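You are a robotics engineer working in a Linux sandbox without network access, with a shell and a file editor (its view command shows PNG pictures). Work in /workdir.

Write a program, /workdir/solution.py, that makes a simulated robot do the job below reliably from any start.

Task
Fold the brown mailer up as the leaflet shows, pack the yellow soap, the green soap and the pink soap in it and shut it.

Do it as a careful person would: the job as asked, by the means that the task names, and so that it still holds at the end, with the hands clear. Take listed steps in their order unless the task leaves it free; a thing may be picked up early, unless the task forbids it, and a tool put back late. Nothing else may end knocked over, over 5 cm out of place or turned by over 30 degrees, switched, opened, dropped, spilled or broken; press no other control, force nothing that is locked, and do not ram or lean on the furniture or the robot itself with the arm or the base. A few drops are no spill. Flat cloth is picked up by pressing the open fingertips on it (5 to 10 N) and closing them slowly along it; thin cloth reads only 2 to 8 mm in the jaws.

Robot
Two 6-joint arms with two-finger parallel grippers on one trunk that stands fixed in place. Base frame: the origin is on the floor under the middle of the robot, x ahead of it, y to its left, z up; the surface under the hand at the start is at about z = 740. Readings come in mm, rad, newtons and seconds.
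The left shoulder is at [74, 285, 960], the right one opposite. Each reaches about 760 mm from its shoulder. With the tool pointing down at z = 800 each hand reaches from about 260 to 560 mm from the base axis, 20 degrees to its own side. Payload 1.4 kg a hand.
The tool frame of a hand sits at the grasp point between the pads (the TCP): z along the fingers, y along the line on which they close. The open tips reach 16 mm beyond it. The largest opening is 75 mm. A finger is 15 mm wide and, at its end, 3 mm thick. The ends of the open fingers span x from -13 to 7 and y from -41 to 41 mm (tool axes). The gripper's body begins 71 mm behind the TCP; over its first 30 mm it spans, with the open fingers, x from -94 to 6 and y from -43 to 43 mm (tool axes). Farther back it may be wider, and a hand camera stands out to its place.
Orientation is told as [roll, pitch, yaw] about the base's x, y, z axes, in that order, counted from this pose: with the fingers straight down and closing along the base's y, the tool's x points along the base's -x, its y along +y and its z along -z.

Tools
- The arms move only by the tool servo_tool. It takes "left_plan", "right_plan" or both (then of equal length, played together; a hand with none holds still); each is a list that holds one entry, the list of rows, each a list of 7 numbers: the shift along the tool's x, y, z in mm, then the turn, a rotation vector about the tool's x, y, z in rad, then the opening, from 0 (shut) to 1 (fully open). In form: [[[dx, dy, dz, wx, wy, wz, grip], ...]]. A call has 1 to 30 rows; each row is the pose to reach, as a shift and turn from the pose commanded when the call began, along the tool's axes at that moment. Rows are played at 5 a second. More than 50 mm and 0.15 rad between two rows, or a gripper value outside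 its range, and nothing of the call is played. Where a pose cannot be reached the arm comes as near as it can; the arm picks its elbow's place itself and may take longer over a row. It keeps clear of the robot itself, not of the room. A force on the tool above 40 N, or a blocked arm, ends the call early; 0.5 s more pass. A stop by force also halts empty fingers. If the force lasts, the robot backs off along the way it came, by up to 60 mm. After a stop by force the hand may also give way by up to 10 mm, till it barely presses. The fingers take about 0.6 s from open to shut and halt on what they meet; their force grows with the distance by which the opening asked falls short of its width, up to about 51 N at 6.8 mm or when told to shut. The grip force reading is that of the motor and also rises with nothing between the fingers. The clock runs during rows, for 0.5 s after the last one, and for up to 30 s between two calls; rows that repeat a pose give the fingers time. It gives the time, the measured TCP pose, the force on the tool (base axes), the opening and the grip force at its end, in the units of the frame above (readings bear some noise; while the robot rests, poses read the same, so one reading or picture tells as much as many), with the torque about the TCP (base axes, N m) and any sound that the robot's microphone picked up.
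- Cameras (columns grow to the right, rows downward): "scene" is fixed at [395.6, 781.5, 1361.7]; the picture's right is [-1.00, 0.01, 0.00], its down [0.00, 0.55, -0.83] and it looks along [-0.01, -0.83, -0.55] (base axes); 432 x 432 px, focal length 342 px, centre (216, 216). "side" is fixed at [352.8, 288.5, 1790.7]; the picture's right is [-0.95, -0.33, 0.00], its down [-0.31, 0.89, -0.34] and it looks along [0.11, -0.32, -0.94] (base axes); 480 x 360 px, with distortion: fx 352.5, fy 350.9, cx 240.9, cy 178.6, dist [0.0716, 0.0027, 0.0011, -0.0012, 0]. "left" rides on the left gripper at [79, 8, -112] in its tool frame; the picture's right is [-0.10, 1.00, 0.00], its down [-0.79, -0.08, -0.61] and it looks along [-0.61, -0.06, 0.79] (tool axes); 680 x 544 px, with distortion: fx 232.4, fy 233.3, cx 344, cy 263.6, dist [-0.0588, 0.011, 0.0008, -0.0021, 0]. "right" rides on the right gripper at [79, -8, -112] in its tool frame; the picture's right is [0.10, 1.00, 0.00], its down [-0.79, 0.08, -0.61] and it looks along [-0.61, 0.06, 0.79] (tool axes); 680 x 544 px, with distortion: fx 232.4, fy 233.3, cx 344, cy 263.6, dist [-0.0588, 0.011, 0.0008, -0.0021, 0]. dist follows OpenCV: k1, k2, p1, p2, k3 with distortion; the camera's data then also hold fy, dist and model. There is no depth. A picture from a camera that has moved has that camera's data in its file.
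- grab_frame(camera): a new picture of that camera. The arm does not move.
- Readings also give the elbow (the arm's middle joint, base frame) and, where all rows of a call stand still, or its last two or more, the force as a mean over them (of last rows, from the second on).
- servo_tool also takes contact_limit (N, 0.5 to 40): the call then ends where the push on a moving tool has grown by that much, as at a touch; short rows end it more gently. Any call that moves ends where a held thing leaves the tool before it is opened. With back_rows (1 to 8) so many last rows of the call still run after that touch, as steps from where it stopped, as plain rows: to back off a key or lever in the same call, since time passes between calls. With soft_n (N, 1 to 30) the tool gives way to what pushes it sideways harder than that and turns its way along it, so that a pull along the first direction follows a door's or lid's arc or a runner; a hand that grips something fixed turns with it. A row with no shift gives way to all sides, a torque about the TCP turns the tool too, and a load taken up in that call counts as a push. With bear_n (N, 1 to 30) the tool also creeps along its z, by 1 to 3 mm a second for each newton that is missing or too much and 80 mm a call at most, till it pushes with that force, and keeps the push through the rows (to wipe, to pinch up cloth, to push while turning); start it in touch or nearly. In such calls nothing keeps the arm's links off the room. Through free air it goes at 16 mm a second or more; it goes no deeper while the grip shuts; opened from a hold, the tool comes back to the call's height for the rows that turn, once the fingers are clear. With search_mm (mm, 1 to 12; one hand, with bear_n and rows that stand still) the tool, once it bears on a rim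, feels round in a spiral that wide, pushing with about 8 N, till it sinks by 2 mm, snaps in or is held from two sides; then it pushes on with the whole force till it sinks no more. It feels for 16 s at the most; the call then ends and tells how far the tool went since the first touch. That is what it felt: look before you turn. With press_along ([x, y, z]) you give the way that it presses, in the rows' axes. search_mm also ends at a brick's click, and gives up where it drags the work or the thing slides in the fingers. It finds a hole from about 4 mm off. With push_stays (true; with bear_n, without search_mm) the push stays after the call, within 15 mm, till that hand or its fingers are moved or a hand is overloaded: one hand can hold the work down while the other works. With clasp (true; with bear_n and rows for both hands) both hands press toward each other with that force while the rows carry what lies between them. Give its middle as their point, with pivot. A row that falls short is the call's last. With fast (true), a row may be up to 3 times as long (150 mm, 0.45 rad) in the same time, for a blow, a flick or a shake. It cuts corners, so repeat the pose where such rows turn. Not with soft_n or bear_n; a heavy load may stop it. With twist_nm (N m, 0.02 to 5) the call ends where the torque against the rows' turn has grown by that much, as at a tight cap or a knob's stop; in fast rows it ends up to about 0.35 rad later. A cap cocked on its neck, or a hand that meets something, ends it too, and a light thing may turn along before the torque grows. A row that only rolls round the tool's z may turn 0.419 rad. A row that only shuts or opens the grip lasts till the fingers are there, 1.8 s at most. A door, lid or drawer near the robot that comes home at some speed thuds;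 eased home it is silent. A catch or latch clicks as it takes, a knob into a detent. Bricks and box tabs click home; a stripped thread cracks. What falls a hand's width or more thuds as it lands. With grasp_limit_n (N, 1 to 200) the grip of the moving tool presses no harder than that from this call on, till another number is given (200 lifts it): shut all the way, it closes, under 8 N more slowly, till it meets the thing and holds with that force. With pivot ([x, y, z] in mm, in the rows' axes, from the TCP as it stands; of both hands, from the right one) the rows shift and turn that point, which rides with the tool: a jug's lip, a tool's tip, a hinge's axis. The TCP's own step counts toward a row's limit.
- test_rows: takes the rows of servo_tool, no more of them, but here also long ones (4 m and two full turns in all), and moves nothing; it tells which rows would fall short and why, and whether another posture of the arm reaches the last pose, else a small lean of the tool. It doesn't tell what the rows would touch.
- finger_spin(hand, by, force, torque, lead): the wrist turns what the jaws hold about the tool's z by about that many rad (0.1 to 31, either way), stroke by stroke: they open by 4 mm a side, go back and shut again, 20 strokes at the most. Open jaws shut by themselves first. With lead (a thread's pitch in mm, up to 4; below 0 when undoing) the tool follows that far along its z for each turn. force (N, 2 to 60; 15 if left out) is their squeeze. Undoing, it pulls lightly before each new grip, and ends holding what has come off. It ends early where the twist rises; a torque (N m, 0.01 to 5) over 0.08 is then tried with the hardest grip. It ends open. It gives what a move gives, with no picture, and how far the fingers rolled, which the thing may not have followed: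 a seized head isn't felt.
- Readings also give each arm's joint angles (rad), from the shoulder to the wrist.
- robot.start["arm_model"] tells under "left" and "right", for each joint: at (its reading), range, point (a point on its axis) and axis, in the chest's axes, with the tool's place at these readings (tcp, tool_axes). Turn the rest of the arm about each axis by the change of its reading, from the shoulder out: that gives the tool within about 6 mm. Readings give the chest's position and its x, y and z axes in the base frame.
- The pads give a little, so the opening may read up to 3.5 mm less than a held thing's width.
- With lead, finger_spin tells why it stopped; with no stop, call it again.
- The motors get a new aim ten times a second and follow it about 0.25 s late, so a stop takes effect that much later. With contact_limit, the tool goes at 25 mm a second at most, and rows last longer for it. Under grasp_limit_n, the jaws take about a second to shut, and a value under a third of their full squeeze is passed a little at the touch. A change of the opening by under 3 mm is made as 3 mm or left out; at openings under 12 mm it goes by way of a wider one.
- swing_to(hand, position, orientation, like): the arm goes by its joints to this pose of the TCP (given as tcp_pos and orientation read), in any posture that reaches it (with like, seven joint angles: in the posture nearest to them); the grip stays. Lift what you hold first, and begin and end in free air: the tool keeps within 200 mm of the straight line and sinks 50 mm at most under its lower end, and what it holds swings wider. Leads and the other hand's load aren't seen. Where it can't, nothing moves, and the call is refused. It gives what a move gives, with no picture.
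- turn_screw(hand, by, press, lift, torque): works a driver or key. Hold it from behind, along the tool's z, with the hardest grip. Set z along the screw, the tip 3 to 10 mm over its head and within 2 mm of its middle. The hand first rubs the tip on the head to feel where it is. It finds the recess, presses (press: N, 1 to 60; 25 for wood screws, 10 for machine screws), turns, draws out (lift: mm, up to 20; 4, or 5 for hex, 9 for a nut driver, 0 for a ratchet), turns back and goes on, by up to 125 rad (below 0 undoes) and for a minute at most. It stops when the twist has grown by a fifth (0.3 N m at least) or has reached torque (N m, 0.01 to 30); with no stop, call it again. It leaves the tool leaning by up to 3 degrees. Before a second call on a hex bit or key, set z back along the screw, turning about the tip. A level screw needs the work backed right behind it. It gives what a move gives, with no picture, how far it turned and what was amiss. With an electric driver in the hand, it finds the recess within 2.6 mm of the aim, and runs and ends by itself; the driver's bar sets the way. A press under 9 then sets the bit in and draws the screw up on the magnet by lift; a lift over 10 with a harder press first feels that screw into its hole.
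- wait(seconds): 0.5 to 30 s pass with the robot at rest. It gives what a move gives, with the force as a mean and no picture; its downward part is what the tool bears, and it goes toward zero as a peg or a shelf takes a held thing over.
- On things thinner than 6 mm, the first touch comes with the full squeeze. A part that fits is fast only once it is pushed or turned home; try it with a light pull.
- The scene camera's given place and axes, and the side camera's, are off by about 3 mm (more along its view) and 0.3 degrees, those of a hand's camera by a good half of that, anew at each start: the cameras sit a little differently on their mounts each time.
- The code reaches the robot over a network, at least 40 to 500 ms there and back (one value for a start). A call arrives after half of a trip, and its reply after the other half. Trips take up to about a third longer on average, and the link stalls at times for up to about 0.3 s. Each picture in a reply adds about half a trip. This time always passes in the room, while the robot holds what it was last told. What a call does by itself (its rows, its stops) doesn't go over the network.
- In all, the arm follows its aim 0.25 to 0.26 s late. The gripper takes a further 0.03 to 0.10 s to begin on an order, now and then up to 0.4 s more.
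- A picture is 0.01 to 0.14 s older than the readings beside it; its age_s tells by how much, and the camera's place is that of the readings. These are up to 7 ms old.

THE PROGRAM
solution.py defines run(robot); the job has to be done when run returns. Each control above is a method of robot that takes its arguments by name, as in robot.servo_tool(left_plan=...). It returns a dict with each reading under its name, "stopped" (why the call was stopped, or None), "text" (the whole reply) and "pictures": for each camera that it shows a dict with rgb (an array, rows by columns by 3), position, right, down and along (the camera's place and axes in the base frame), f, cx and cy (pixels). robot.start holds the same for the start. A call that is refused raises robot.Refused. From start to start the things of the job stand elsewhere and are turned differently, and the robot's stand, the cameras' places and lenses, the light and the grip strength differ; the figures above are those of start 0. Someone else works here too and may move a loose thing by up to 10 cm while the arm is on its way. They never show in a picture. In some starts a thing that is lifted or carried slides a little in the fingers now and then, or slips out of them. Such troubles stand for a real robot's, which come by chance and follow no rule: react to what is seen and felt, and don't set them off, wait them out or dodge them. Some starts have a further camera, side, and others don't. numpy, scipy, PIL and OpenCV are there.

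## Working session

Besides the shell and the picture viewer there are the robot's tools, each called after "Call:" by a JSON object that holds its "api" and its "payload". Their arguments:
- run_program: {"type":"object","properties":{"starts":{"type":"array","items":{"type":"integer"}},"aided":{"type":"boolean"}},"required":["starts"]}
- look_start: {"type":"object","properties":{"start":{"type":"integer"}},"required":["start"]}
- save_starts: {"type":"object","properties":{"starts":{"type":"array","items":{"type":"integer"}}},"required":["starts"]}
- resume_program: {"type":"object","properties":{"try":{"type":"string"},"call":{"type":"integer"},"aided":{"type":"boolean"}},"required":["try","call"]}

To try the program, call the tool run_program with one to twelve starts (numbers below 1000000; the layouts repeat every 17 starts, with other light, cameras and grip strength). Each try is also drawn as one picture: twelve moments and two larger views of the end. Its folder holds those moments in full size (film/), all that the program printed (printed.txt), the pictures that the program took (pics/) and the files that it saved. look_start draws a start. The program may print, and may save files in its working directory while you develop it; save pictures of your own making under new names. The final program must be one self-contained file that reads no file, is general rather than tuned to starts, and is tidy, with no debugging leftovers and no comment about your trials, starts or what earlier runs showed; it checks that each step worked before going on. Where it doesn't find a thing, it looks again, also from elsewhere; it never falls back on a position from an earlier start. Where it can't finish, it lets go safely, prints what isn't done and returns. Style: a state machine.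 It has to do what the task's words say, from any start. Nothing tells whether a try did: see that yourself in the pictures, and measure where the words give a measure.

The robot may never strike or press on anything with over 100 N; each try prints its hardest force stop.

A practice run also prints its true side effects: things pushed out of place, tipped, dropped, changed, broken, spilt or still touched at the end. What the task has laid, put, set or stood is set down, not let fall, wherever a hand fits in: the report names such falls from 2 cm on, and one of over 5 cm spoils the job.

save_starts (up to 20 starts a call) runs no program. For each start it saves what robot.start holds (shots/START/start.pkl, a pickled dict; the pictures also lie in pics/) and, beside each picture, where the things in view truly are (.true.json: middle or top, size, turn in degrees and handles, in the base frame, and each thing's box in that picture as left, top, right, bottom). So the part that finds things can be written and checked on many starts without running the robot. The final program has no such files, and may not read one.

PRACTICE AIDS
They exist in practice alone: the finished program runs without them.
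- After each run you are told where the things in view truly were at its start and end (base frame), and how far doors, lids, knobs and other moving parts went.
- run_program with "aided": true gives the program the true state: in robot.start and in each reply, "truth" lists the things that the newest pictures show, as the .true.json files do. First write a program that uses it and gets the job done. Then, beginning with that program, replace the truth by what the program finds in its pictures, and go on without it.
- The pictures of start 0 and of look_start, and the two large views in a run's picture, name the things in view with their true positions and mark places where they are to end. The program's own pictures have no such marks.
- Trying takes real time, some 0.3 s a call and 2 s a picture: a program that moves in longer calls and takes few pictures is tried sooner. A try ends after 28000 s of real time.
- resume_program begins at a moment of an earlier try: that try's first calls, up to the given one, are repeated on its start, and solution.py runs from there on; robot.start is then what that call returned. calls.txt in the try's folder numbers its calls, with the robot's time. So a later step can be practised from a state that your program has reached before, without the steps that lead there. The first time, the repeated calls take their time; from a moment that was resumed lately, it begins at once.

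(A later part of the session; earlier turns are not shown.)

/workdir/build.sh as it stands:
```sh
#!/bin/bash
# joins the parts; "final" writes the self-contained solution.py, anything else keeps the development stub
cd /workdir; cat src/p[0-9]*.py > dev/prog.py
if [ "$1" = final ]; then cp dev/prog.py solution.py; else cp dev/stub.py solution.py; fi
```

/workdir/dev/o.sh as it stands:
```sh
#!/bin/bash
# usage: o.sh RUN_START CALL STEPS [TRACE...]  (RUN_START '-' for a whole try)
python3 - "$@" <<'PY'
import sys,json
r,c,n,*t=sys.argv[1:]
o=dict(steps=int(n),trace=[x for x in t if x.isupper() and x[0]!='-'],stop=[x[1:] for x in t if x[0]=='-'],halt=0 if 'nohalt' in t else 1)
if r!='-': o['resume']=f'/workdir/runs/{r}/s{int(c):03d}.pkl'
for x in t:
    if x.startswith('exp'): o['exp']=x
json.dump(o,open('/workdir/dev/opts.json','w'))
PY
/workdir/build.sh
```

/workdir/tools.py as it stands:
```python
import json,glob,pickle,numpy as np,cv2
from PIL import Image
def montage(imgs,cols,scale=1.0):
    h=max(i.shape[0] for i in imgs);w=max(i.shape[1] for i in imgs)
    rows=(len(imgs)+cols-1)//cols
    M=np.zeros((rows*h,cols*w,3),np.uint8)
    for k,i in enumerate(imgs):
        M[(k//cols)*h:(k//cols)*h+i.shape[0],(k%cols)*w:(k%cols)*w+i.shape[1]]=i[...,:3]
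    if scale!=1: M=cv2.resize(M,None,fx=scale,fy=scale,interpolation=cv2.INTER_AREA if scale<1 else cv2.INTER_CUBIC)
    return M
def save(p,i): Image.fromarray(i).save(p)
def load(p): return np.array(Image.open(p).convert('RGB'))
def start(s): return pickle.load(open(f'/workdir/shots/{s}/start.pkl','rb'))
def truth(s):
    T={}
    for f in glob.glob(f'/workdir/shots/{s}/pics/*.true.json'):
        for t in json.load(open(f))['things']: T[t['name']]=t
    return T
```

View /workdir/runs/117_start1003/film.png

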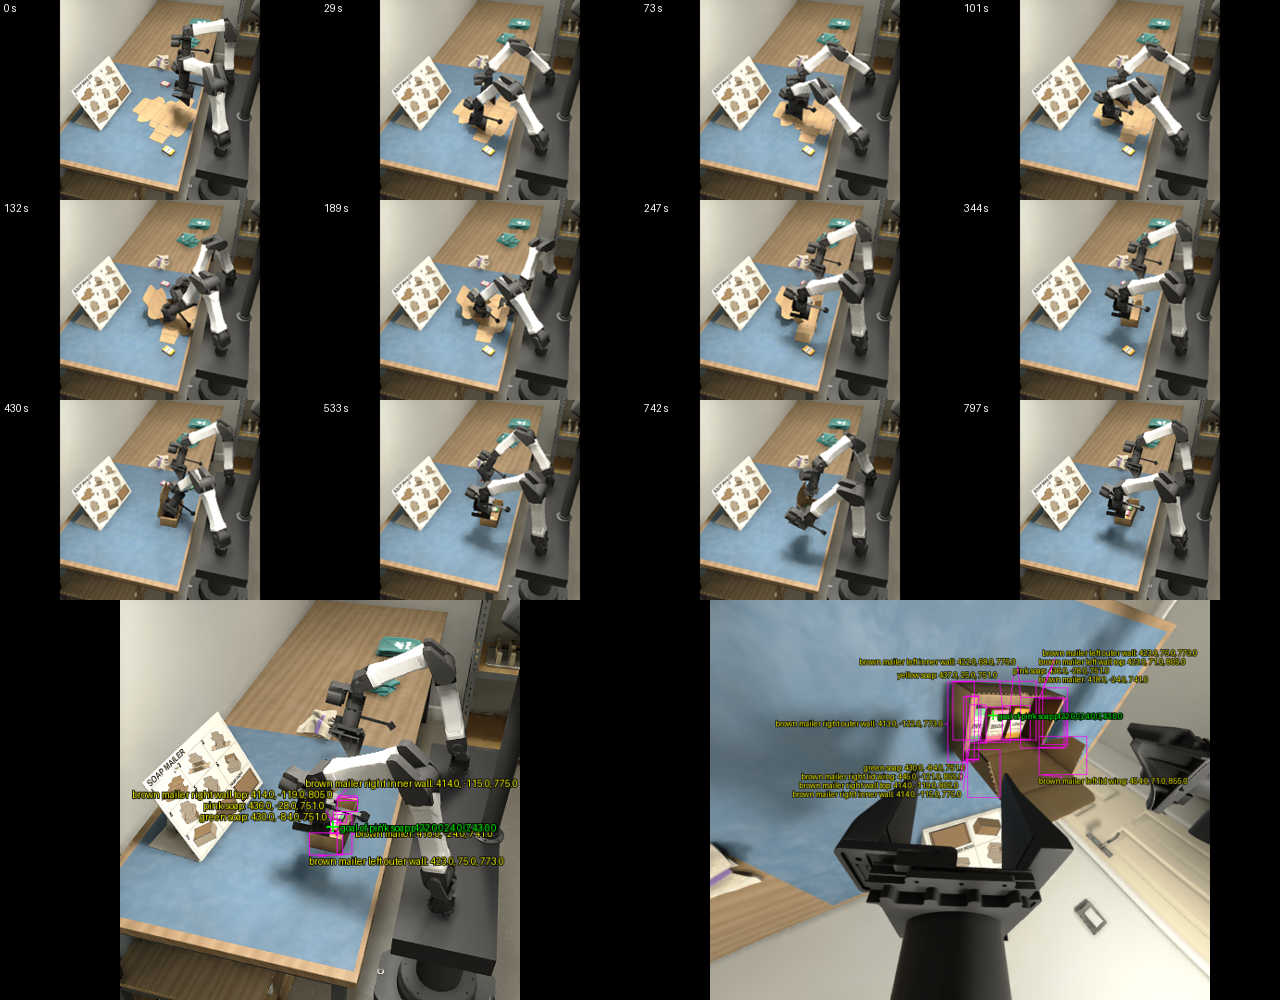

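```bash
cd /workdir; ls runs/117_start1003 runs/117_start1003/pics | tail -40; tail -5 runs/117_start1003/calls.txt | cut -c1-200; cat dev/pics.py
```

```text
422_left.json
422_left.png
425_right.json
425_right.png
426_left.json
426_left.png
431_right.json
431_right.png
440_right.json
440_right.png
441_left.json
441_left.png
444_right.json
444_right.png
445_left.json
445_left.png
448_right.json
448_right.png
449_left.json
449_left.png
454_right.json
454_right.png
463_right.json
463_right.png
464_left.json
464_left.png
467_right.json
467_right.png
468_left.json
468_left.png
471_right.json
471_right.png
472_left.json
472_left.png
477_right.json
477_right.png
486_right.json
486_right.png
487_left.json
487_left.png
435 791.5 s servo_tool
436 794.9 s servo_tool
437 796.1 s wait
438 796.4 s grab_frame
439 796.7 s grab_frame
import sys; sys.path.insert(0,'/workdir')
from tools import *
d='/workdir/runs/'+sys.argv[1]; ims=[]
for a in sys.argv[2:]:
    f=glob.glob(f'{d}/pics/{int(a):03d}_*.png')[0]; i=load(f); i=(i[:400,60:620] if i.shape[0]==544 else (i[16:416] if i.shape[0]==432 else i)).copy(); cv2.putText(i,f.split('/')[-1][:-4],(4,16),0,.6,(255,255,0),2); ims.append(i)
save('/workdir/tmp/m.png',montage(ims,min(3 if len(ims)!=4 else 2,len(ims))))
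```

```bash
cd /workdir; dev/o.sh - 0 34 nohalt; python3 dev/pics.py 117_start1003 463 464 467 468 471 477
```

```text
(no output)
```

View /workdir/tmp/m.png

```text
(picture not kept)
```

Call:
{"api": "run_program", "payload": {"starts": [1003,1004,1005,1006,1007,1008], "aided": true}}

```text
start 1003: the program ran to its end; ended at 676 s after 387 calls; force stops 0; side effects: none; picture: runs/118_start1003/film.png
truly, at the start (base frame, mm): brown mailer middle [371.0, -9.0, 741.0], turned -105.0 degrees; yellow soap middle [337.0, 270.0, 748.0], turned -115.0 degrees; brown mailer inside top [375.0, -10.0, 743.0], turned -105.0 degrees; green soap middle [333.0, -352.0, 748.0], turned -125.0 degrees; pink soap middle [510.0, -338.0, 748.0], turned -106.0 degrees; brown mailer front wall middle [291.0, 12.0, 741.0], turned to 0.0 degrees (shut 90.0, open 0.0); brown mailer left front ear middle [322.0, 126.0, 741.0], turned to -0.0 degrees (shut 90.0, open 0.0); brown mailer right inner wall middle [320.0, -201.0, 741.0], turned to -0.0 degrees (shut 90.0, open 0.0); brown mailer right front ear middle [262.0, -102.0, 741.0], turned to -0.0 degrees (shut 90.0, open 0.0); brown mailer left outer wall middle [404.0, 117.0, 741.0], turned to -0.0 degrees (shut 90.0, open 0.0); brown mailer right wall top middle [329.0, -168.0, 741.0], turned to -0.0 degrees (shut 90.0, open 0.0); brown mailer right outer wall middle [338.0, -134.0, 741.0], turned to -0.0 degrees (shut 90.0, open 0.0); brown mailer left wall top middle [413.0, 151.0, 741.0], turned to -0.0 degrees (shut 90.0, open 0.0); brown mailer back wall middle [452.0, -30.0, 741.0], turned to -0.0 degrees (shut 90.0, open 0.0); brown mailer right back ear middle [420.0, -143.0, 741.0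], turned to 0.0 degrees (shut 90.0, open 0.0); brown mailer left inner wall middle [422.0, 183.0, 741.0], turned to -0.0 degrees (shut 90.0, open 0.0)
truly, at the end (base frame, mm): brown mailer middle [387.0, -26.0, 741.0], turned -88.0 degrees; brown mailer inside top [391.0, -26.0, 743.0], turned -88.0 degrees; green soap middle [406.0, -82.0, 751.0], turned -86.0 degrees; pink soap middle [404.0, -29.0, 751.0], turned -88.0 degrees; brown mailer left wall top middle [383.0, 69.0, 805.0], turned to 80.2 degrees (shut 90.0, open 0.0); brown mailer right wall top middle [390.0, -121.0, 805.0], turned to 79.7 degrees (shut 90.0, open 0.0); brown mailer left lid wing middle [385.0, 62.0, 779.0], turned to 89.1 degrees (shut 90.0, open 0.0); brown mailer left outer wall middle [383.0, 73.0, 773.0], turned to 89.6 degrees (shut 90.0, open 0.0); brown mailer left inner wall middle [383.0, 66.0, 775.0], turned to 99.1 degrees (shut 90.0, open 0.0); brown mailer left front ear middle [354.0, 68.0, 772.0], turned to 89.5 degrees (shut 90.0, open 0.0); brown mailer right front ear middle [361.0, -122.0, 772.0], turned to 89.5 degrees (shut 90.0, open 0.0); brown mailer right lid wing middle [392.0, -113.0, 779.0], turned to 89.1 degrees (shut 90.0, open 0.0); brown mailer right outer wall middle [390.0, -124.0, 773.0], turned to 89.6 degrees (shut 90.0, open 0.0); brown mailer right inner wall middle [390.0, -117.0, 775.0], turned to 99.5 degrees (shut 90.0, open 0.0); brown mailer left back ear middle [411.0, 70.0, 771.0], turned to 89.5 degrees (shut 90.0, open 0.0); brown mailer right back ear middle [419.0, -120.0, 771.0], turned to 89.5 degrees (shut 90.0, open 0.0)
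truly, parts that move: brown mailer front wall turns from 90 (shut) to 0 (open) degrees: 0 at the start, 0 to 145.5 on the way, 89.2 at the end; brown mailer left front ear turns from 90 (shut) to 0 (open) degrees: -0 at the start, -25.2 to 157 on the way, 89.5 at the end; brown mailer right inner wall turns from 90 (shut) to 0 (open) degrees: -0 at the start, -0 to 109.2 on the way, 99.5 at the end; brown mailer right front ear turns from 90 (shut) to 0 (open) degrees: -0 at the start, -25.2 to 157.9 on the way, 89.5 at the end; brown mailer left outer wall turns from 90 (shut) to 0 (open) degrees: -0 at the start, -0 to 90.5 on the way, 89.6 at the end; brown mailer right wall top turns from 90 (shut) to 0 (open) degrees: -0 at the start, -0 to 82.3 on the way, 79.7 at the end; brown mailer right outer wall turns from 90 (shut) to 0 (open) degrees: -0 at the start, -0 to 90.4 on the way, 89.6 at the end; brown mailer left wall top turns from 90 (shut) to 0 (open) degrees: -0 at the start, -0 to 81.6 on the way, 80.2 at the end
The mailer is folded, packed and shut.

start 1004: the program ran to its end; ended at 786 s after 434 calls; force stops 0; side effects: none; picture: runs/118_start1004/film.png
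truly, at the start (base frame, mm): brown mailer middle [419.0, 148.0, 741.0], turned -117.0 degrees; yellow soap middle [396.0, 376.0, 748.0], turned -61.0 degrees; brown mailer inside top [422.0, 146.0, 743.0], turned -117.0 degrees; green soap middle [367.0, -260.0, 748.0], turned -99.0 degrees; pink soap middle [479.0, -274.0, 748.0], turned -76.0 degrees; brown mailer front wall middle [345.0, 185.0, 741.0], turned to 0.0 degrees (shut 90.0, open 0.0); brown mailer right inner wall middle [330.0, -30.0, 741.0], turned to -0.0 degrees (shut 90.0, open 0.0); brown mailer right wall top middle [345.0, 0.0, 741.0], turned to -0.0 degrees (shut 90.0, open 0.0); brown mailer right front ear middle [293.0, 79.0, 741.0], turned to -0.0 degrees (shut 90.0, open 0.0); brown mailer right outer wall middle [361.0, 31.0, 741.0], turned to -0.0 degrees (shut 90.0, open 0.0); brown mailer left front ear middle [398.0, 289.0, 741.0], turned to -0.0 degrees (shut 90.0, open 0.0); brown mailer back wall middle [493.0, 110.0, 741.0], turned to -0.0 degrees (shut 90.0, open 0.0); brown mailer left outer wall middle [477.0, 264.0, 741.0], turned to -0.0 degrees (shut 90.0, open 0.0); brown mailer right back ear middle [439.0, 6.0, 741.0], turned to 0.0 degrees (shut 90.0, open 0.0); brown mailer left wall top middle [492.0, 295.0, 741.0], turned to -0.0 degrees (shut 90.0, open 0.0); brown mailer left back ear middle [544.0, 216.0, 741.0], turned to 0.0 degrees (shut 90.0, open 0.0)
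truly, at the end (base frame, mm): brown mailer middle [390.0, 12.0, 741.0], turned -89.0 degrees; yellow soap middle [407.0, 67.0, 751.0], turned -89.0 degrees; brown mailer inside top [394.0, 12.0, 743.0], turned -89.0 degrees; green soap middle [409.0, -42.0, 751.0], turned -89.0 degrees; pink soap middle [408.0, 12.0, 751.0], turned -89.0 degrees; brown mailer left wall top middle [389.0, 108.0, 805.0], turned to 85.0 degrees (shut 90.0, open 0.0); brown mailer right wall top middle [392.0, -83.0, 805.0], turned to 80.9 degrees (shut 90.0, open 0.0); brown mailer left lid wing middle [391.0, 100.0, 779.0], turned to 89.1 degrees (shut 90.0, open 0.0); brown mailer left outer wall middle [389.0, 111.0, 773.0], turned to 89.6 degrees (shut 90.0, open 0.0); brown mailer left front ear middle [360.0, 107.0, 772.0], turned to 89.4 degrees (shut 90.0, open 0.0); brown mailer left inner wall middle [389.0, 104.0, 774.0], turned to 94.3 degrees (shut 90.0, open 0.0); brown mailer right lid wing middle [393.0, -75.0, 779.0], turned to 89.1 degrees (shut 90.0, open 0.0); brown mailer right outer wall middle [392.0, -86.0, 773.0], turned to 89.6 degrees (shut 90.0, open 0.0); brown mailer right front ear middle [362.0, -83.0, 772.0], turned to 89.5 degrees (shut 90.0, open 0.0); brown mailer right inner wall middle [392.0, -79.0, 775.0], turned to 98.3 degrees (shut 90.0, open 0.0); brown mailer left back ear middle [418.0, 108.0, 771.0], turned to 89.5 degrees (shut 90.0, open 0.0)
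truly, parts that move: brown mailer front wall turns from 90 (shut) to 0 (open) degrees: 0 at the start, 0 to 149.2 on the way, 89.2 at the end; brown mailer right inner wall turns from 90 (shut) to 0 (open) degrees: -0 at the start, -0 to 110.3 on the way, 98.3 at the end; brown mailer right wall top turns from 90 (shut) to 0 (open) degrees: -0 at the start, -0 to 81.7 on the way, 80.9 at the end; brown mailer right front ear turns from 90 (shut) to 0 (open) degrees: -0 at the start, -36.9 to 156.3 on the way, 89.5 at the end; brown mailer right outer wall turns from 90 (shut) to 0 (open) degrees: -0 at the start, -0 to 90.4 on the way, 89.6 at the end; brown mailer left front ear turns from 90 (shut) to 0 (open) degrees: -0 at the start, -36.9 to 159.4 on the way, 89.4 at the end; brown mailer back wall turns from 90 (shut) to 0 (open) degrees: -0 at the start, -0 to 92.7 on the way, 91.2 at the end; brown mailer left outer wall turns from 90 (shut) to 0 (open) degrees: -0 at the start, -0 to 90.4 on the way, 89.6 at the end
The mailer is folded, packed and shut.

start 1005: the program ran to its end; ended at 830 s after 461 calls; force stops 0; side effects: none; picture: runs/118_start1005/film.png
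truly, at the start (base frame, mm): brown mailer middle [351.0, 33.0, 741.0], turned -31.0 degrees; yellow soap middle [360.0, 331.0, 748.0], turned -57.0 degrees; brown mailer inside top [353.0, 37.0, 743.0], turned -31.0 degrees; green soap middle [288.0, -320.0, 748.0], turned -102.0 degrees; pink soap middle [408.0, -302.0, 748.0], turned -82.0 degrees; brown mailer back wall middle [394.0, 105.0, 741.0], turned to -0.0 degrees (shut 90.0, open 0.0); brown mailer left back ear middle [292.0, 163.0, 741.0], turned to 0.0 degrees (shut 90.0, open 0.0); brown mailer left outer wall middle [240.0, 100.0, 741.0], turned to -0.0 degrees (shut 90.0, open 0.0); brown mailer front wall middle [309.0, -38.0, 741.0], turned to 0.0 degrees (shut 90.0, open 0.0); brown mailer right front ear middle [411.0, -97.0, 741.0], turned to -0.0 degrees (shut 90.0, open 0.0); brown mailer left wall top middle [210.0, 117.0, 741.0], turned to -0.0 degrees (shut 90.0, open 0.0); brown mailer left front ear middle [209.0, 23.0, 741.0], turned to -0.0 degrees (shut 90.0, open 0.0); brown mailer left lid wing middle [341.0, 231.0, 741.0], turned to 0.0 degrees (shut 90.0, open 0.0); brown mailer lid middle [435.0, 175.0, 741.0], turned to -0.0 degrees (shut 90.0, open 0.0); brown mailer left inner wall middle [180.0, 135.0, 741.0], turned to -0.0 degrees (shut 90.0, open 0.0); brown mailer right back ear middle [494.0, 43.0, 741.0], turned to 0.0 degrees (shut 90.0, open 0.0)
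truly, at the end (base frame, mm): brown mailer middle [381.0, 7.0, 741.0], turned -86.0 degrees; brown mailer inside top [385.0, 7.0, 743.0], turned -86.0 degrees; brown mailer left wall top middle [375.0, 102.0, 805.0], turned to 82.6 degrees (shut 90.0, open 0.0); brown mailer right wall top middle [387.0, -88.0, 805.0], turned to 80.8 degrees (shut 90.0, open 0.0); brown mailer left lid wing middle [377.0, 94.0, 779.0], turned to 89.1 degrees (shut 90.0, open 0.0); brown mailer left outer wall middle [375.0, 105.0, 773.0], turned to 89.6 degrees (shut 90.0, open 0.0); brown mailer left inner wall middle [376.0, 98.0, 775.0], turned to 96.7 degrees (shut 90.0, open 0.0); brown mailer right lid wing middle [388.0, -80.0, 779.0], turned to 89.1 degrees (shut 90.0, open 0.0); brown mailer right outer wall middle [387.0, -91.0, 773.0], turned to 89.6 degrees (shut 90.0, open 0.0); brown mailer right inner wall middle [387.0, -84.0, 775.0], turned to 98.5 degrees (shut 90.0, open 0.0); brown mailer lid middle [381.0, 7.0, 802.0], turned to 91.5 degrees (shut 90.0, open 0.0); brown mailer front wall middle [329.0, 4.0, 773.0], turned to 89.2 degrees (shut 90.0, open 0.0); brown mailer tuck flap middle [332.0, 4.0, 772.0], turned to 88.1 degrees (shut 90.0, open 0.0); brown mailer back wall middle [432.0, 10.0, 773.0], turned to 91.2 degrees (shut 90.0, open 0.0); mailer leaflet middle [734.0, -65.0, 873.0], turned -99.0 degrees
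truly, parts that move: brown mailer back wall turns from 90 (shut) to 0 (open) degrees: -0 at the start, -0 to 92.8 on the way, 91.2 at the end; brown mailer left back ear turns from 90 (shut) to 0 (open) degrees: 0 at the start, 0 to 156.8 on the way, 89.5 at the end; brown mailer left outer wall turns from 90 (shut) to 0 (open) degrees: -0 at the start, -0 to 90.4 on the way, 89.6 at the end; brown mailer front wall turns from 90 (shut) to 0 (open) degrees: 0 at the start, 0 to 147.9 on the way, 89.2 at the end; brown mailer right front ear turns from 90 (shut) to 0 (open) degrees: -0 at the start, -31.7 to 157.5 on the way, 89.5 at the end; brown mailer left wall top turns from 90 (shut) to 0 (open) degrees: -0 at the start, -0 to 90.8 on the way, 82.6 at the end; brown mailer left front ear turns from 90 (shut) to 0 (open) degrees: -0 at the start, -31.7 to 161.3 on the way, 89.5 at the end; brown mailer left lid wing turns from 90 (shut) to 0 (open) degrees: 0 at the start, -0.7 to 118.4 on the way, 89.1 at the end
Trouble in PACK: stopped in row 4 (right hand): the held thing left the tool; the commanded pose is now the measured one
The mailer is folded, packed and shut.

start 1006: the program ran to its end; ended at 851 s after 450 calls; force stops 0; side effects: none; picture: runs/118_start1006/film.png
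truly, at the start (base frame, mm): brown mailer middle [288.0, -18.0, 741.0], turned -116.0 degrees; yellow soap middle [309.0, 285.0, 748.0], turned -110.0 degrees; brown mailer inside top [292.0, -20.0, 743.0], turned -116.0 degrees; green soap middle [285.0, -373.0, 748.0], turned -63.0 degrees; pink soap middle [374.0, -386.0, 748.0], turned -96.0 degrees; brown mailer front wall middle [214.0, 18.0, 741.0], turned to 0.0 degrees (shut 90.0, open 0.0); brown mailer left front ear middle [265.0, 123.0, 741.0], turned to -0.0 degrees (shut 90.0, open 0.0); brown mailer left outer wall middle [344.0, 99.0, 741.0], turned to -0.0 degrees (shut 90.0, open 0.0); brown mailer left wall top middle [359.0, 131.0, 741.0], turned to -0.0 degrees (shut 90.0, open 0.0); brown mailer left back ear middle [413.0, 53.0, 741.0], turned to 0.0 degrees (shut 90.0, open 0.0); brown mailer back wall middle [363.0, -54.0, 741.0], turned to -0.0 degrees (shut 90.0, open 0.0); brown mailer left inner wall middle [374.0, 161.0, 741.0], turned to -0.0 degrees (shut 90.0, open 0.0); brown mailer right front ear middle [164.0, -89.0, 741.0], turned to -0.0 degrees (shut 90.0, open 0.0); brown mailer right lid wing middle [389.0, -188.0, 741.0], turned to 0.0 degrees (shut 90.0, open 0.0); brown mailer right back ear middle [311.0, -159.0, 741.0], turned to 0.0 degrees (shut 90.0, open 0.0); brown mailer right outer wall middle [232.0, -135.0, 741.0], turned to -0.0 degrees (shut 90.0, open 0.0)
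truly, at the end (base frame, mm): brown mailer middle [388.0, -20.0, 741.0], turned -86.0 degrees; yellow soap middle [402.0, 36.0, 751.0], turned -86.0 degrees; brown mailer inside top [392.0, -19.0, 743.0], turned -86.0 degrees; green soap middle [409.0, -73.0, 751.0], turned -85.0 degrees; pink soap middle [406.0, -18.0, 751.0], turned -86.0 degrees; brown mailer left wall top middle [381.0, 75.0, 805.0], turned to 80.8 degrees (shut 90.0, open 0.0); brown mailer right wall top middle [395.0, -114.0, 805.0], turned to 80.6 degrees (shut 90.0, open 0.0); brown mailer left outer wall middle [381.0, 79.0, 773.0], turned to 89.6 degrees (shut 90.0, open 0.0); brown mailer left lid wing middle [384.0, 68.0, 779.0], turned to 89.1 degrees (shut 90.0, open 0.0); brown mailer left inner wall middle [382.0, 72.0, 775.0], turned to 98.4 degrees (shut 90.0, open 0.0); brown mailer right lid wing middle [396.0, -107.0, 779.0], turned to 89.1 degrees (shut 90.0, open 0.0); brown mailer right outer wall middle [395.0, -118.0, 773.0], turned to 89.6 degrees (shut 90.0, open 0.0); brown mailer right inner wall middle [395.0, -111.0, 775.0], turned to 98.7 degrees (shut 90.0, open 0.0); brown mailer lid middle [389.0, -20.0, 802.0], turned to 91.5 degrees (shut 90.0, open 0.0); brown mailer front wall middle [337.0, -23.0, 773.0], turned to 89.2 degrees (shut 90.0, open 0.0); brown mailer tuck flap middle [340.0, -23.0, 772.0], turned to 88.1 degrees (shut 90.0, open 0.0)
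truly, parts that move: brown mailer front wall turns from 90 (shut) to 0 (open) degrees: 0 at the start, 0 to 148.2 on the way, 89.2 at the end; brown mailer left front ear turns from 90 (shut) to 0 (open) degrees: -0 at the start, -32.5 to 154.3 on the way, 89.5 at the end; brown mailer left outer wall turns from 90 (shut) to 0 (open) degrees: -0 at the start, -0 to 90.4 on the way, 89.6 at the end; brown mailer left wall top turns from 90 (shut) to 0 (open) degrees: -0 at the start, -0 to 81.5 on the way, 80.8 at the end; brown mailer left back ear turns from 90 (shut) to 0 (open) degrees: 0 at the start, 0 to 157 on the way, 89.5 at the end; brown mailer back wall turns from 90 (shut) to 0 (open) degrees: -0 at the start, -0 to 92.8 on the way, 91.2 at the end; brown mailer left inner wall turns from 90 (shut) to 0 (open) degrees: -0 at the start, -0 to 110.5 on the way, 98.4 at the end; brown mailer right front ear turns from 90 (shut) to 0 (open) degrees: -0 at the start, -32.5 to 159.2 on the way, 89.5 at the end
The mailer is folded, packed and shut.

start 1007: the program ran to its end; ended at 755 s after 450 calls; force stops 0; side effects: none; picture: runs/118_start1007/film.png
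truly, at the start (base frame, mm): brown mailer middle [277.0, -58.0, 741.0], turned -83.0 degrees; yellow soap middle [287.0, 268.0, 748.0], turned -57.0 degrees; brown mailer inside top [281.0, -58.0, 743.0], turned -83.0 degrees; green soap middle [298.0, -377.0, 748.0], turned -102.0 degrees; pink soap middle [384.0, -331.0, 748.0], turned -85.0 degrees; brown mailer left outer wall middle [262.0, 71.0, 741.0], turned to -0.0 degrees (shut 90.0, open 0.0); brown mailer right inner wall middle [301.0, -256.0, 741.0], turned to -0.0 degrees (shut 90.0, open 0.0); brown mailer left back ear middle [344.0, 68.0, 741.0], turned to 0.0 degrees (shut 90.0, open 0.0); brown mailer left wall top middle [258.0, 105.0, 741.0], turned to -0.0 degrees (shut 90.0, open 0.0); brown mailer left front ear middle [182.0, 49.0, 741.0], turned to -0.0 degrees (shut 90.0, open 0.0); brown mailer back wall middle [360.0, -49.0, 741.0], turned to -0.0 degrees (shut 90.0, open 0.0); brown mailer front wall middle [195.0, -68.0, 741.0], turned to 0.0 degrees (shut 90.0, open 0.0); brown mailer right wall top middle [297.0, -222.0, 741.0], turned to -0.0 degrees (shut 90.0, open 0.0); brown mailer left inner wall middle [254.0, 139.0, 741.0], turned to -0.0 degrees (shut 90.0, open 0.0); brown mailer right back ear middle [372.0, -165.0, 741.0], turned to 0.0 degrees (shut 90.0, open 0.0); brown mailer right outer wall middle [293.0, -187.0, 741.0], turned to -0.0 degrees (shut 90.0, open 0.0)
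truly, at the end (base frame, mm): brown mailer middle [385.0, -30.0, 741.0], turned -86.0 degrees; yellow soap middle [399.0, 26.0, 751.0], turned -86.0 degrees; brown mailer inside top [389.0, -30.0, 743.0], turned -86.0 degrees; brown mailer left wall top middle [379.0, 65.0, 805.0], turned to 79.6 degrees (shut 90.0, open 0.0); brown mailer right wall top middle [391.0, -125.0, 805.0], turned to 80.3 degrees (shut 90.0, open 0.0); brown mailer left lid wing middle [381.0, 57.0, 779.0], turned to 89.1 degrees (shut 90.0, open 0.0); brown mailer left outer wall middle [379.0, 68.0, 773.0], turned to 89.6 degrees (shut 90.0, open 0.0); brown mailer left inner wall middle [379.0, 61.0, 775.0], turned to 99.6 degrees (shut 90.0, open 0.0); brown mailer right lid wing middle [392.0, -117.0, 779.0], turned to 89.1 degrees (shut 90.0, open 0.0); brown mailer right outer wall middle [392.0, -128.0, 773.0], turned to 89.6 degrees (shut 90.0, open 0.0); brown mailer right inner wall middle [391.0, -121.0, 775.0], turned to 99.0 degrees (shut 90.0, open 0.0); brown mailer lid middle [385.0, -30.0, 802.0], turned to 91.5 degrees (shut 90.0, open 0.0); brown mailer front wall middle [333.0, -33.0, 773.0], turned to 89.2 degrees (shut 90.0, open 0.0); brown mailer tuck flap middle [336.0, -33.0, 772.0], turned to 88.1 degrees (shut 90.0, open 0.0); brown mailer back wall middle [436.0, -27.0, 773.0], turned to 91.2 degrees (shut 90.0, open 0.0); mailer leaflet middle [715.0, 72.0, 873.0], turned -103.0 degrees
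truly, parts that move: brown mailer left outer wall turns from 90 (shut) to 0 (open) degrees: -0 at the start, -0 to 90.4 on the way, 89.6 at the end; brown mailer right inner wall turns from 90 (shut) to 0 (open) degrees: -0 at the start, -0 to 110.6 on the way, 99 at the end; brown mailer left back ear turns from 90 (shut) to 0 (open) degrees: 0 at the start, 0 to 157.2 on the way, 89.5 at the end; brown mailer left wall top turns from 90 (shut) to 0 (open) degrees: -0 at the start, -0 to 81.5 on the way, 79.6 at the end; brown mailer left front ear turns from 90 (shut) to 0 (open) degrees: -0 at the start, -28.2 to 155.8 on the way, 89.5 at the end; brown mailer back wall turns from 90 (shut) to 0 (open) degrees: -0 at the start, -0 to 92.8 on the way, 91.2 at the end; brown mailer front wall turns from 90 (shut) to 0 (open) degrees: 0 at the start, 0 to 147.2 on the way, 89.2 at the end; brown mailer right wall top turns from 90 (shut) to 0 (open) degrees: -0 at the start, -0 to 80.6 on the way, 80.3 at the end
The mailer is folded, packed and shut.

start 1008: the program ran to its end; ended at 826 s after 467 calls; force stops 0; side effects: none; picture: runs/118_start1008/film.png
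truly, at the start (base frame, mm): brown mailer middle [263.0, -22.0, 741.0], turned -121.0 degrees; yellow soap middle [278.0, 307.0, 748.0], turned -88.0 degrees; brown mailer inside top [267.0, -24.0, 743.0], turned -121.0 degrees; green soap middle [280.0, -385.0, 748.0], turned -86.0 degrees; pink soap middle [427.0, -366.0, 748.0], turned -97.0 degrees; brown mailer left front ear middle [254.0, 121.0, 741.0], turned to -0.0 degrees (shut 90.0, open 0.0); brown mailer left outer wall middle [330.0, 90.0, 741.0], turned to -0.0 degrees (shut 90.0, open 0.0); brown mailer front wall middle [192.0, 21.0, 741.0], turned to 0.0 degrees (shut 90.0, open 0.0); brown mailer left wall top middle [348.0, 120.0, 741.0], turned to -0.0 degrees (shut 90.0, open 0.0); brown mailer left back ear middle [394.0, 38.0, 741.0], turned to 0.0 degrees (shut 90.0, open 0.0); brown mailer left inner wall middle [365.0, 149.0, 741.0], turned to -0.0 degrees (shut 90.0, open 0.0); brown mailer back wall middle [335.0, -64.0, 741.0], turned to -0.0 degrees (shut 90.0, open 0.0); brown mailer right lid wing middle [348.0, -200.0, 741.0], turned to 0.0 degrees (shut 90.0, open 0.0); brown mailer right back ear middle [273.0, -164.0, 741.0], turned to 0.0 degrees (shut 90.0, open 0.0); brown mailer right front ear middle [133.0, -81.0, 741.0], turned to -0.0 degrees (shut 90.0, open 0.0); brown mailer left lid wing middle [461.0, -11.0, 741.0], turned to 0.0 degrees (shut 90.0, open 0.0)
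truly, at the end (base frame, mm): brown mailer middle [375.0, -24.0, 741.0], turned -86.0 degrees; yellow soap middle [389.0, 32.0, 751.0], turned -86.0 degrees; brown mailer inside top [379.0, -23.0, 743.0], turned -86.0 degrees; green soap middle [396.0, -81.0, 751.0], turned -84.0 degrees; pink soap middle [393.0, -24.0, 751.0], turned -86.0 degrees; brown mailer left wall top middle [369.0, 71.0, 805.0], turned to 79.9 degrees (shut 90.0, open 0.0); brown mailer right wall top middle [382.0, -119.0, 805.0], turned to 80.3 degrees (shut 90.0, open 0.0); brown mailer left lid wing middle [371.0, 64.0, 779.0], turned to 89.1 degrees (shut 90.0, open 0.0); brown mailer left outer wall middle [368.0, 75.0, 773.0], turned to 89.6 degrees (shut 90.0, open 0.0); brown mailer left inner wall middle [369.0, 68.0, 775.0], turned to 99.4 degrees (shut 90.0, open 0.0); brown mailer right lid wing middle [383.0, -111.0, 779.0], turned to 89.1 degrees (shut 90.0, open 0.0); brown mailer right outer wall middle [382.0, -122.0, 773.0], turned to 89.6 degrees (shut 90.0, open 0.0); brown mailer right inner wall middle [382.0, -115.0, 775.0], turned to 99.0 degrees (shut 90.0, open 0.0); brown mailer lid middle [376.0, -24.0, 802.0], turned to 91.5 degrees (shut 90.0, open 0.0); brown mailer front wall middle [323.0, -27.0, 773.0], turned to 89.2 degrees (shut 90.0, open 0.0); brown mailer tuck flap middle [326.0, -27.0, 772.0], turned to 88.1 degrees (shut 90.0, open 0.0)
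truly, parts that move: brown mailer left front ear turns from 90 (shut) to 0 (open) degrees: -0 at the start, -20.9 to 158 on the way, 89.5 at the end; brown mailer left outer wall turns from 90 (shut) to 0 (open) degrees: -0 at the start, -0.1 to 90.6 on the way, 89.6 at the end; brown mailer front wall turns from 90 (shut) to 0 (open) degrees: 0 at the start, 0 to 144 on the way, 89.2 at the end; brown mailer left wall top turns from 90 (shut) to 0 (open) degrees: -0 at the start, -0.1 to 80.9 on the way, 79.9 at the end; brown mailer left back ear turns from 90 (shut) to 0 (open) degrees: 0 at the start, 0 to 158.6 on the way, 89.5 at the end; brown mailer left inner wall turns from 90 (shut) to 0 (open) degrees: -0 at the start, -0 to 110.5 on the way, 99.4 at the end; brown mailer back wall turns from 90 (shut) to 0 (open) degrees: -0 at the start, -0 to 92.7 on the way, 91.2 at the end; brown mailer right lid wing turns from 90 (shut) to 0 (open) degrees: 0 at the start, -1.1 to 119.5 on the way, 89.1 at the end
The mailer is folded, packed and shut.
```

```bash
cd /workdir; dev/sum.sh 118; ls runs/117_start1003/pics/*.png | tail -42 | xargs -n1 basename | tr '\n' ' '; ls runs/117_start1003; cat src/p5_poses.py
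```

```text
--- 118_start1003
Fi@0 CeTr@14 BaEaR@32 [v15 ag84 beR=70~60 ] BaEaL@52 BaWa@72 FrWa@98 FrEaR@119 FrEaL@138 SiWaL@157 SiWaR@190 Paye@222 Pagr@244 ~ g0 off14in ~ g79 off6in Papi@268 CrWi@292 CrTu@309 WiIn@324 TuIn@346 [v87 ag67 tuck=128~108 ] PrHo@378 END (<State.DONE: 'done'>,)
--- 118_start1004
Fi@0 CeTr@14 MoSogr@28 CeTr@54 BaEaR@72 BaEaL@92 BaWa@112 FrWa@138 FrEaR@159 FrEaL@178 SiWaR@197 SiWaL@232 Paye@264 Pagr@288 ~ g79 off18in ~ g79 off7in Papi@312 CrWi@339 CrTu@356 WiIn@371 TuIn@393 PrHo@425 END (<State.DONE: 'done'>,)
--- 118_start1005
Fi@0 CeTr@14 CeTr@28 BaEaR@46 BaEaL@66 [v27 ag82 beL=72~59 ] BaWa@86 FrWa@112 FrEaR@133 FrEaL@152 SiWaR@171 SiWaL@209 MoSogr@245 ~ g73 off8 Paye@271 Pagr@295 !! ('stopped in row 4 (right hand): the held thing left the tool') [1793, 1743] Re@306 Pagr@318 ~ g65 off16in ~ g76 off4in Papi@342 CrWi@366 CrTu@383 WiIn@398 TuIn@420 [v97 ag60 tuck=129~109 ] PrHo@452 END (<State.DONE: 'done'>,)
--- 118_start1006
Fi@0 CeTr@14 CeTr@28 BaEaR@46 BaEaR@65 BaEaL@82 BaWa@105 FrWa@131 FrEaR@152 FrEaL@171 |186 right hand out of reach, approached as far as the arm can: row 1 (row 1: the arm can't take that po| SiWaL@192 SiWaR@225 MoSoye@255 Paye@281 Pagr@305 ~ g0 off27in ~ g81 off5in Papi@329 CrWi@353 CrTu@370 WiIn@385 TuIn@407 PrHo@441 END (<State.DONE: 'done'>,)
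--- 118_start1007
Fi@0 CeTr@14 BaEaR@32 BaEaL@55 BaWa@78 FrWa@104 [v36 ag62 feL=-13~-3 ] FrEaR@125 [v38 ag65 feL=-13~-3 ] FrEaL@144 SiWaL@163 SiWaR@199 MoSogr@231 MoSoye@257 Paye@283 Pagr@307 ~ g0 off14in ~ g80 off5in Papi@331 CrWi@355 CrTu@372 WiIn@387 TuIn@409 [v93 ag66 tuck=129~108 ] PrHo@441 END (<State.DONE: 'done'>,)
--- 118_start1008
Fi@0 CeTr@14 CeTr@28 BaEaR@46 BaEaL@66 BaEaL@85 [v33 ag87 beL=72~62 ] BaWa@102 FrWa@128 FrEaR@149 FrEaL@168 SiWaL@187 [v57 ag39  ] SiWaR@221 MoSogr@250 MoSoye@276 Paye@302 Pagr@326 ~ g0 off13in ~ g78 off6in Papi@348 CrWi@372 CrTu@389 WiIn@404 TuIn@426 PrHo@458 END (<State.DONE: 'done'>,)
341_right.png 344_right.png 350_right.png 354_right.png 359_right.png 360_left.png 363_right.png 364_left.png 377_right.png 378_left.png 382_right.png 383_left.png 393_right.png 394_left.png 397_right.png 398_left.png 401_right.png 402_left.png 408_right.png 416_right.png 417_left.png 421_right.png 422_left.png 425_right.png 426_left.png 431_right.png 440_right.png 441_left.png 444_right.png 445_left.png 448_right.png 449_left.png 454_right.png 463_right.png 464_left.png 467_right.png 468_left.png 471_right.png 472_left.png 477_right.png 486_right.png 487_left.png calls.txt
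film
film.png
pics
printed.txt
solution.py
# ------------------------------------------------------------------------------------------- poses
# All are for the right hand, in the mailer's frame: x is outward, y away from the robot, z up.

HOME = 388.0, 0.0  # where both arms reach all round the mailer
CARRY = 30  # how high a soap is carried over the mat
FLOOR_EDGE = vec(98.3, 0, -HALF)
BACK_CREASE = vec(0, WALL_Y, 0)


def from_front(point, inward=0, away=0, at=TIP):
    """Fingers down and closing along x, the camera on the robot's side; the tips lean inward and away."""
    R = turn(EY, inward) @ turn(EX, away)
    return tool(vec(*point), R @ -EZ, R @ -EY, at)


def from_side(point, inward=0, away=0, at=TIP):
    """Fingers down and closing along y, the camera on the outer side; the tips lean inward and away."""
    R = turn(EX, away) @ turn(EY, inward)
    return tool(vec(*point), R @ -EZ, R @ EX, at)


READY = from_front((160, -25, 170), 28, 8)


def at_back_ear(out, z, lean, push=0, lift=0):
    """The outer fingertip at a back ear, `out` from the middle, pushing outward and upward."""
    pad = vec(1.5, -15, 18)
    return Way(from_front((out, 76, z), lean, at=pad), 30, vec(push, 0, lift), pad)


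def at_front_wall(out, z, lean, push=0, lift=0, grip=30):
    """The same at the front wall."""
    pad = vec(5.5, grip / 2, 17.5)
    return Way(from_side((32, -out, z), np.interp(out, (35, 65), (30, 20)), lean, pad), grip, vec(0, -push, lift), pad)


def on_back_ear(angle, away, out, along):
    """A grip on a standing back ear while the back wall is at this angle."""
    return from_front(apply(about(BACK_CREASE, EX, angle), (EAR_X, WALL_Y + along, out)), 0, away)


def on_front_wall(angle, clear=0):
    reach = 39 + clear
    return from_side((65 + clear * sin(22), -WALL_Y - reach * cos(angle), reach * sin(angle)), 22, 90 - angle)


def at_front_ear(angle, force=0, z=38):
    """The shut fingers' side against the outer face of a standing front ear."""
    along, inward = vec(cos(angle), sin(angle), 0), vec(-sin(angle), cos(angle), 0)
    corner = vec(-5.5, np.interp(angle, (60, 110), (14, -5.3)), 0)
    return Way(from_front(vec(EAR_X, -WALL_Y, z) + 33 * along - HALF * inward - corner), force=force * inward)


def roller(spot, inward=0, away=28, grip=0, y=-8):
    """The inner fingertip at (x, z), where it rolls a side wall."""
    return Way(from_front((spot[0], y, spot[1]), inward, away, (1.5, grip / 2, 17)), grip)


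def under_strip(outer, top, inner, along):
    """The place (x, z) on the outer face of the inner wall when a side strip's creases have these angles."""
    a, b, c = np.cumsum((outer, top, inner))
    return vec(98.3 + 63 * cos(a) + 6.8 * cos(b) + along * cos(c) + 2.5 * sin(c),
               63 * sin(a) + 6.8 * sin(b) + along * sin(c) - 2.5 * cos(c))


def on_soap(away, z=0, y=0):
    """A grip across a soap, in the soap's frame."""
    return from_front((0, y - 13 * away / 27, 2 + z), 0, away, (6.5, 0, 16.5))


def lid_frame(lid):
    """Axes on the lid's crease: z along the lid, y out of its printed face."""
    return pose(turn(EX, lid), (0, WALL_Y, WALL_HEIGHT))


def tuck_frame(lid, tuck):
    return lid_frame(lid) @ pose(turn(EX, tuck), (0, 0, LID_LENGTH))


def on_wing(wing, lid=0):
    return lid_frame(lid) @ pose(turn(EZ, -wing), (86.5, 0, 0)) @ from_side((27, 0, 58), 48)


def on_tuck(lid, tuck):
    return tuck_frame(lid, tuck) @ from_side((50, 0, 26), 45)


def across(a, b, z, at):
    """The Way that has one fingertip at a and the other at b, with the fingers about along z."""
    y = unit(b - a)
    z = unit(z - (z @ y) * y)
    return Way(tool((a + b) / 2, z, np.cross(y, z), at), norm(b - a))


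def round_wing(lid, tuck, x, out, along, clear):
    """The outer fingertip beside a wing, the inner one `clear` above the tuck."""
    outer, inner = apply(lid_frame(lid), (x, -out, along)), apply(tuck_frame(lid, tuck), (x - 33, HALF + clear, 17))
    return across(outer, inner, vec(-0.6, sin(0.6 * lid + 5), -cos(0.6 * lid + 5)), (2, 0, 16.5))


def on_lid(lid, along, x=0, clear=0):
    return apply(lid_frame(lid), (x, HALF + clear, along))


def poke(point, inward, away):
    """The shut fingertips at a point."""
    return Way(from_side(point, inward, away, (4, 0, 17.5)), 0)


def fork(y, z, away, grip, press=0):
    """The front fingertip at (y, z), where it draws the tuck in; the other one may press on the lid."""
    return Way(from_side((4, y, z), 25, away, (5, grip / 2, 16.5)), grip, -press * vec(0, 0.4, 1))
```

```bash
cd /workdir; python3 dev/pics.py 117_start1003 382 393 397 401 402 408
```

```text
(no output)
```

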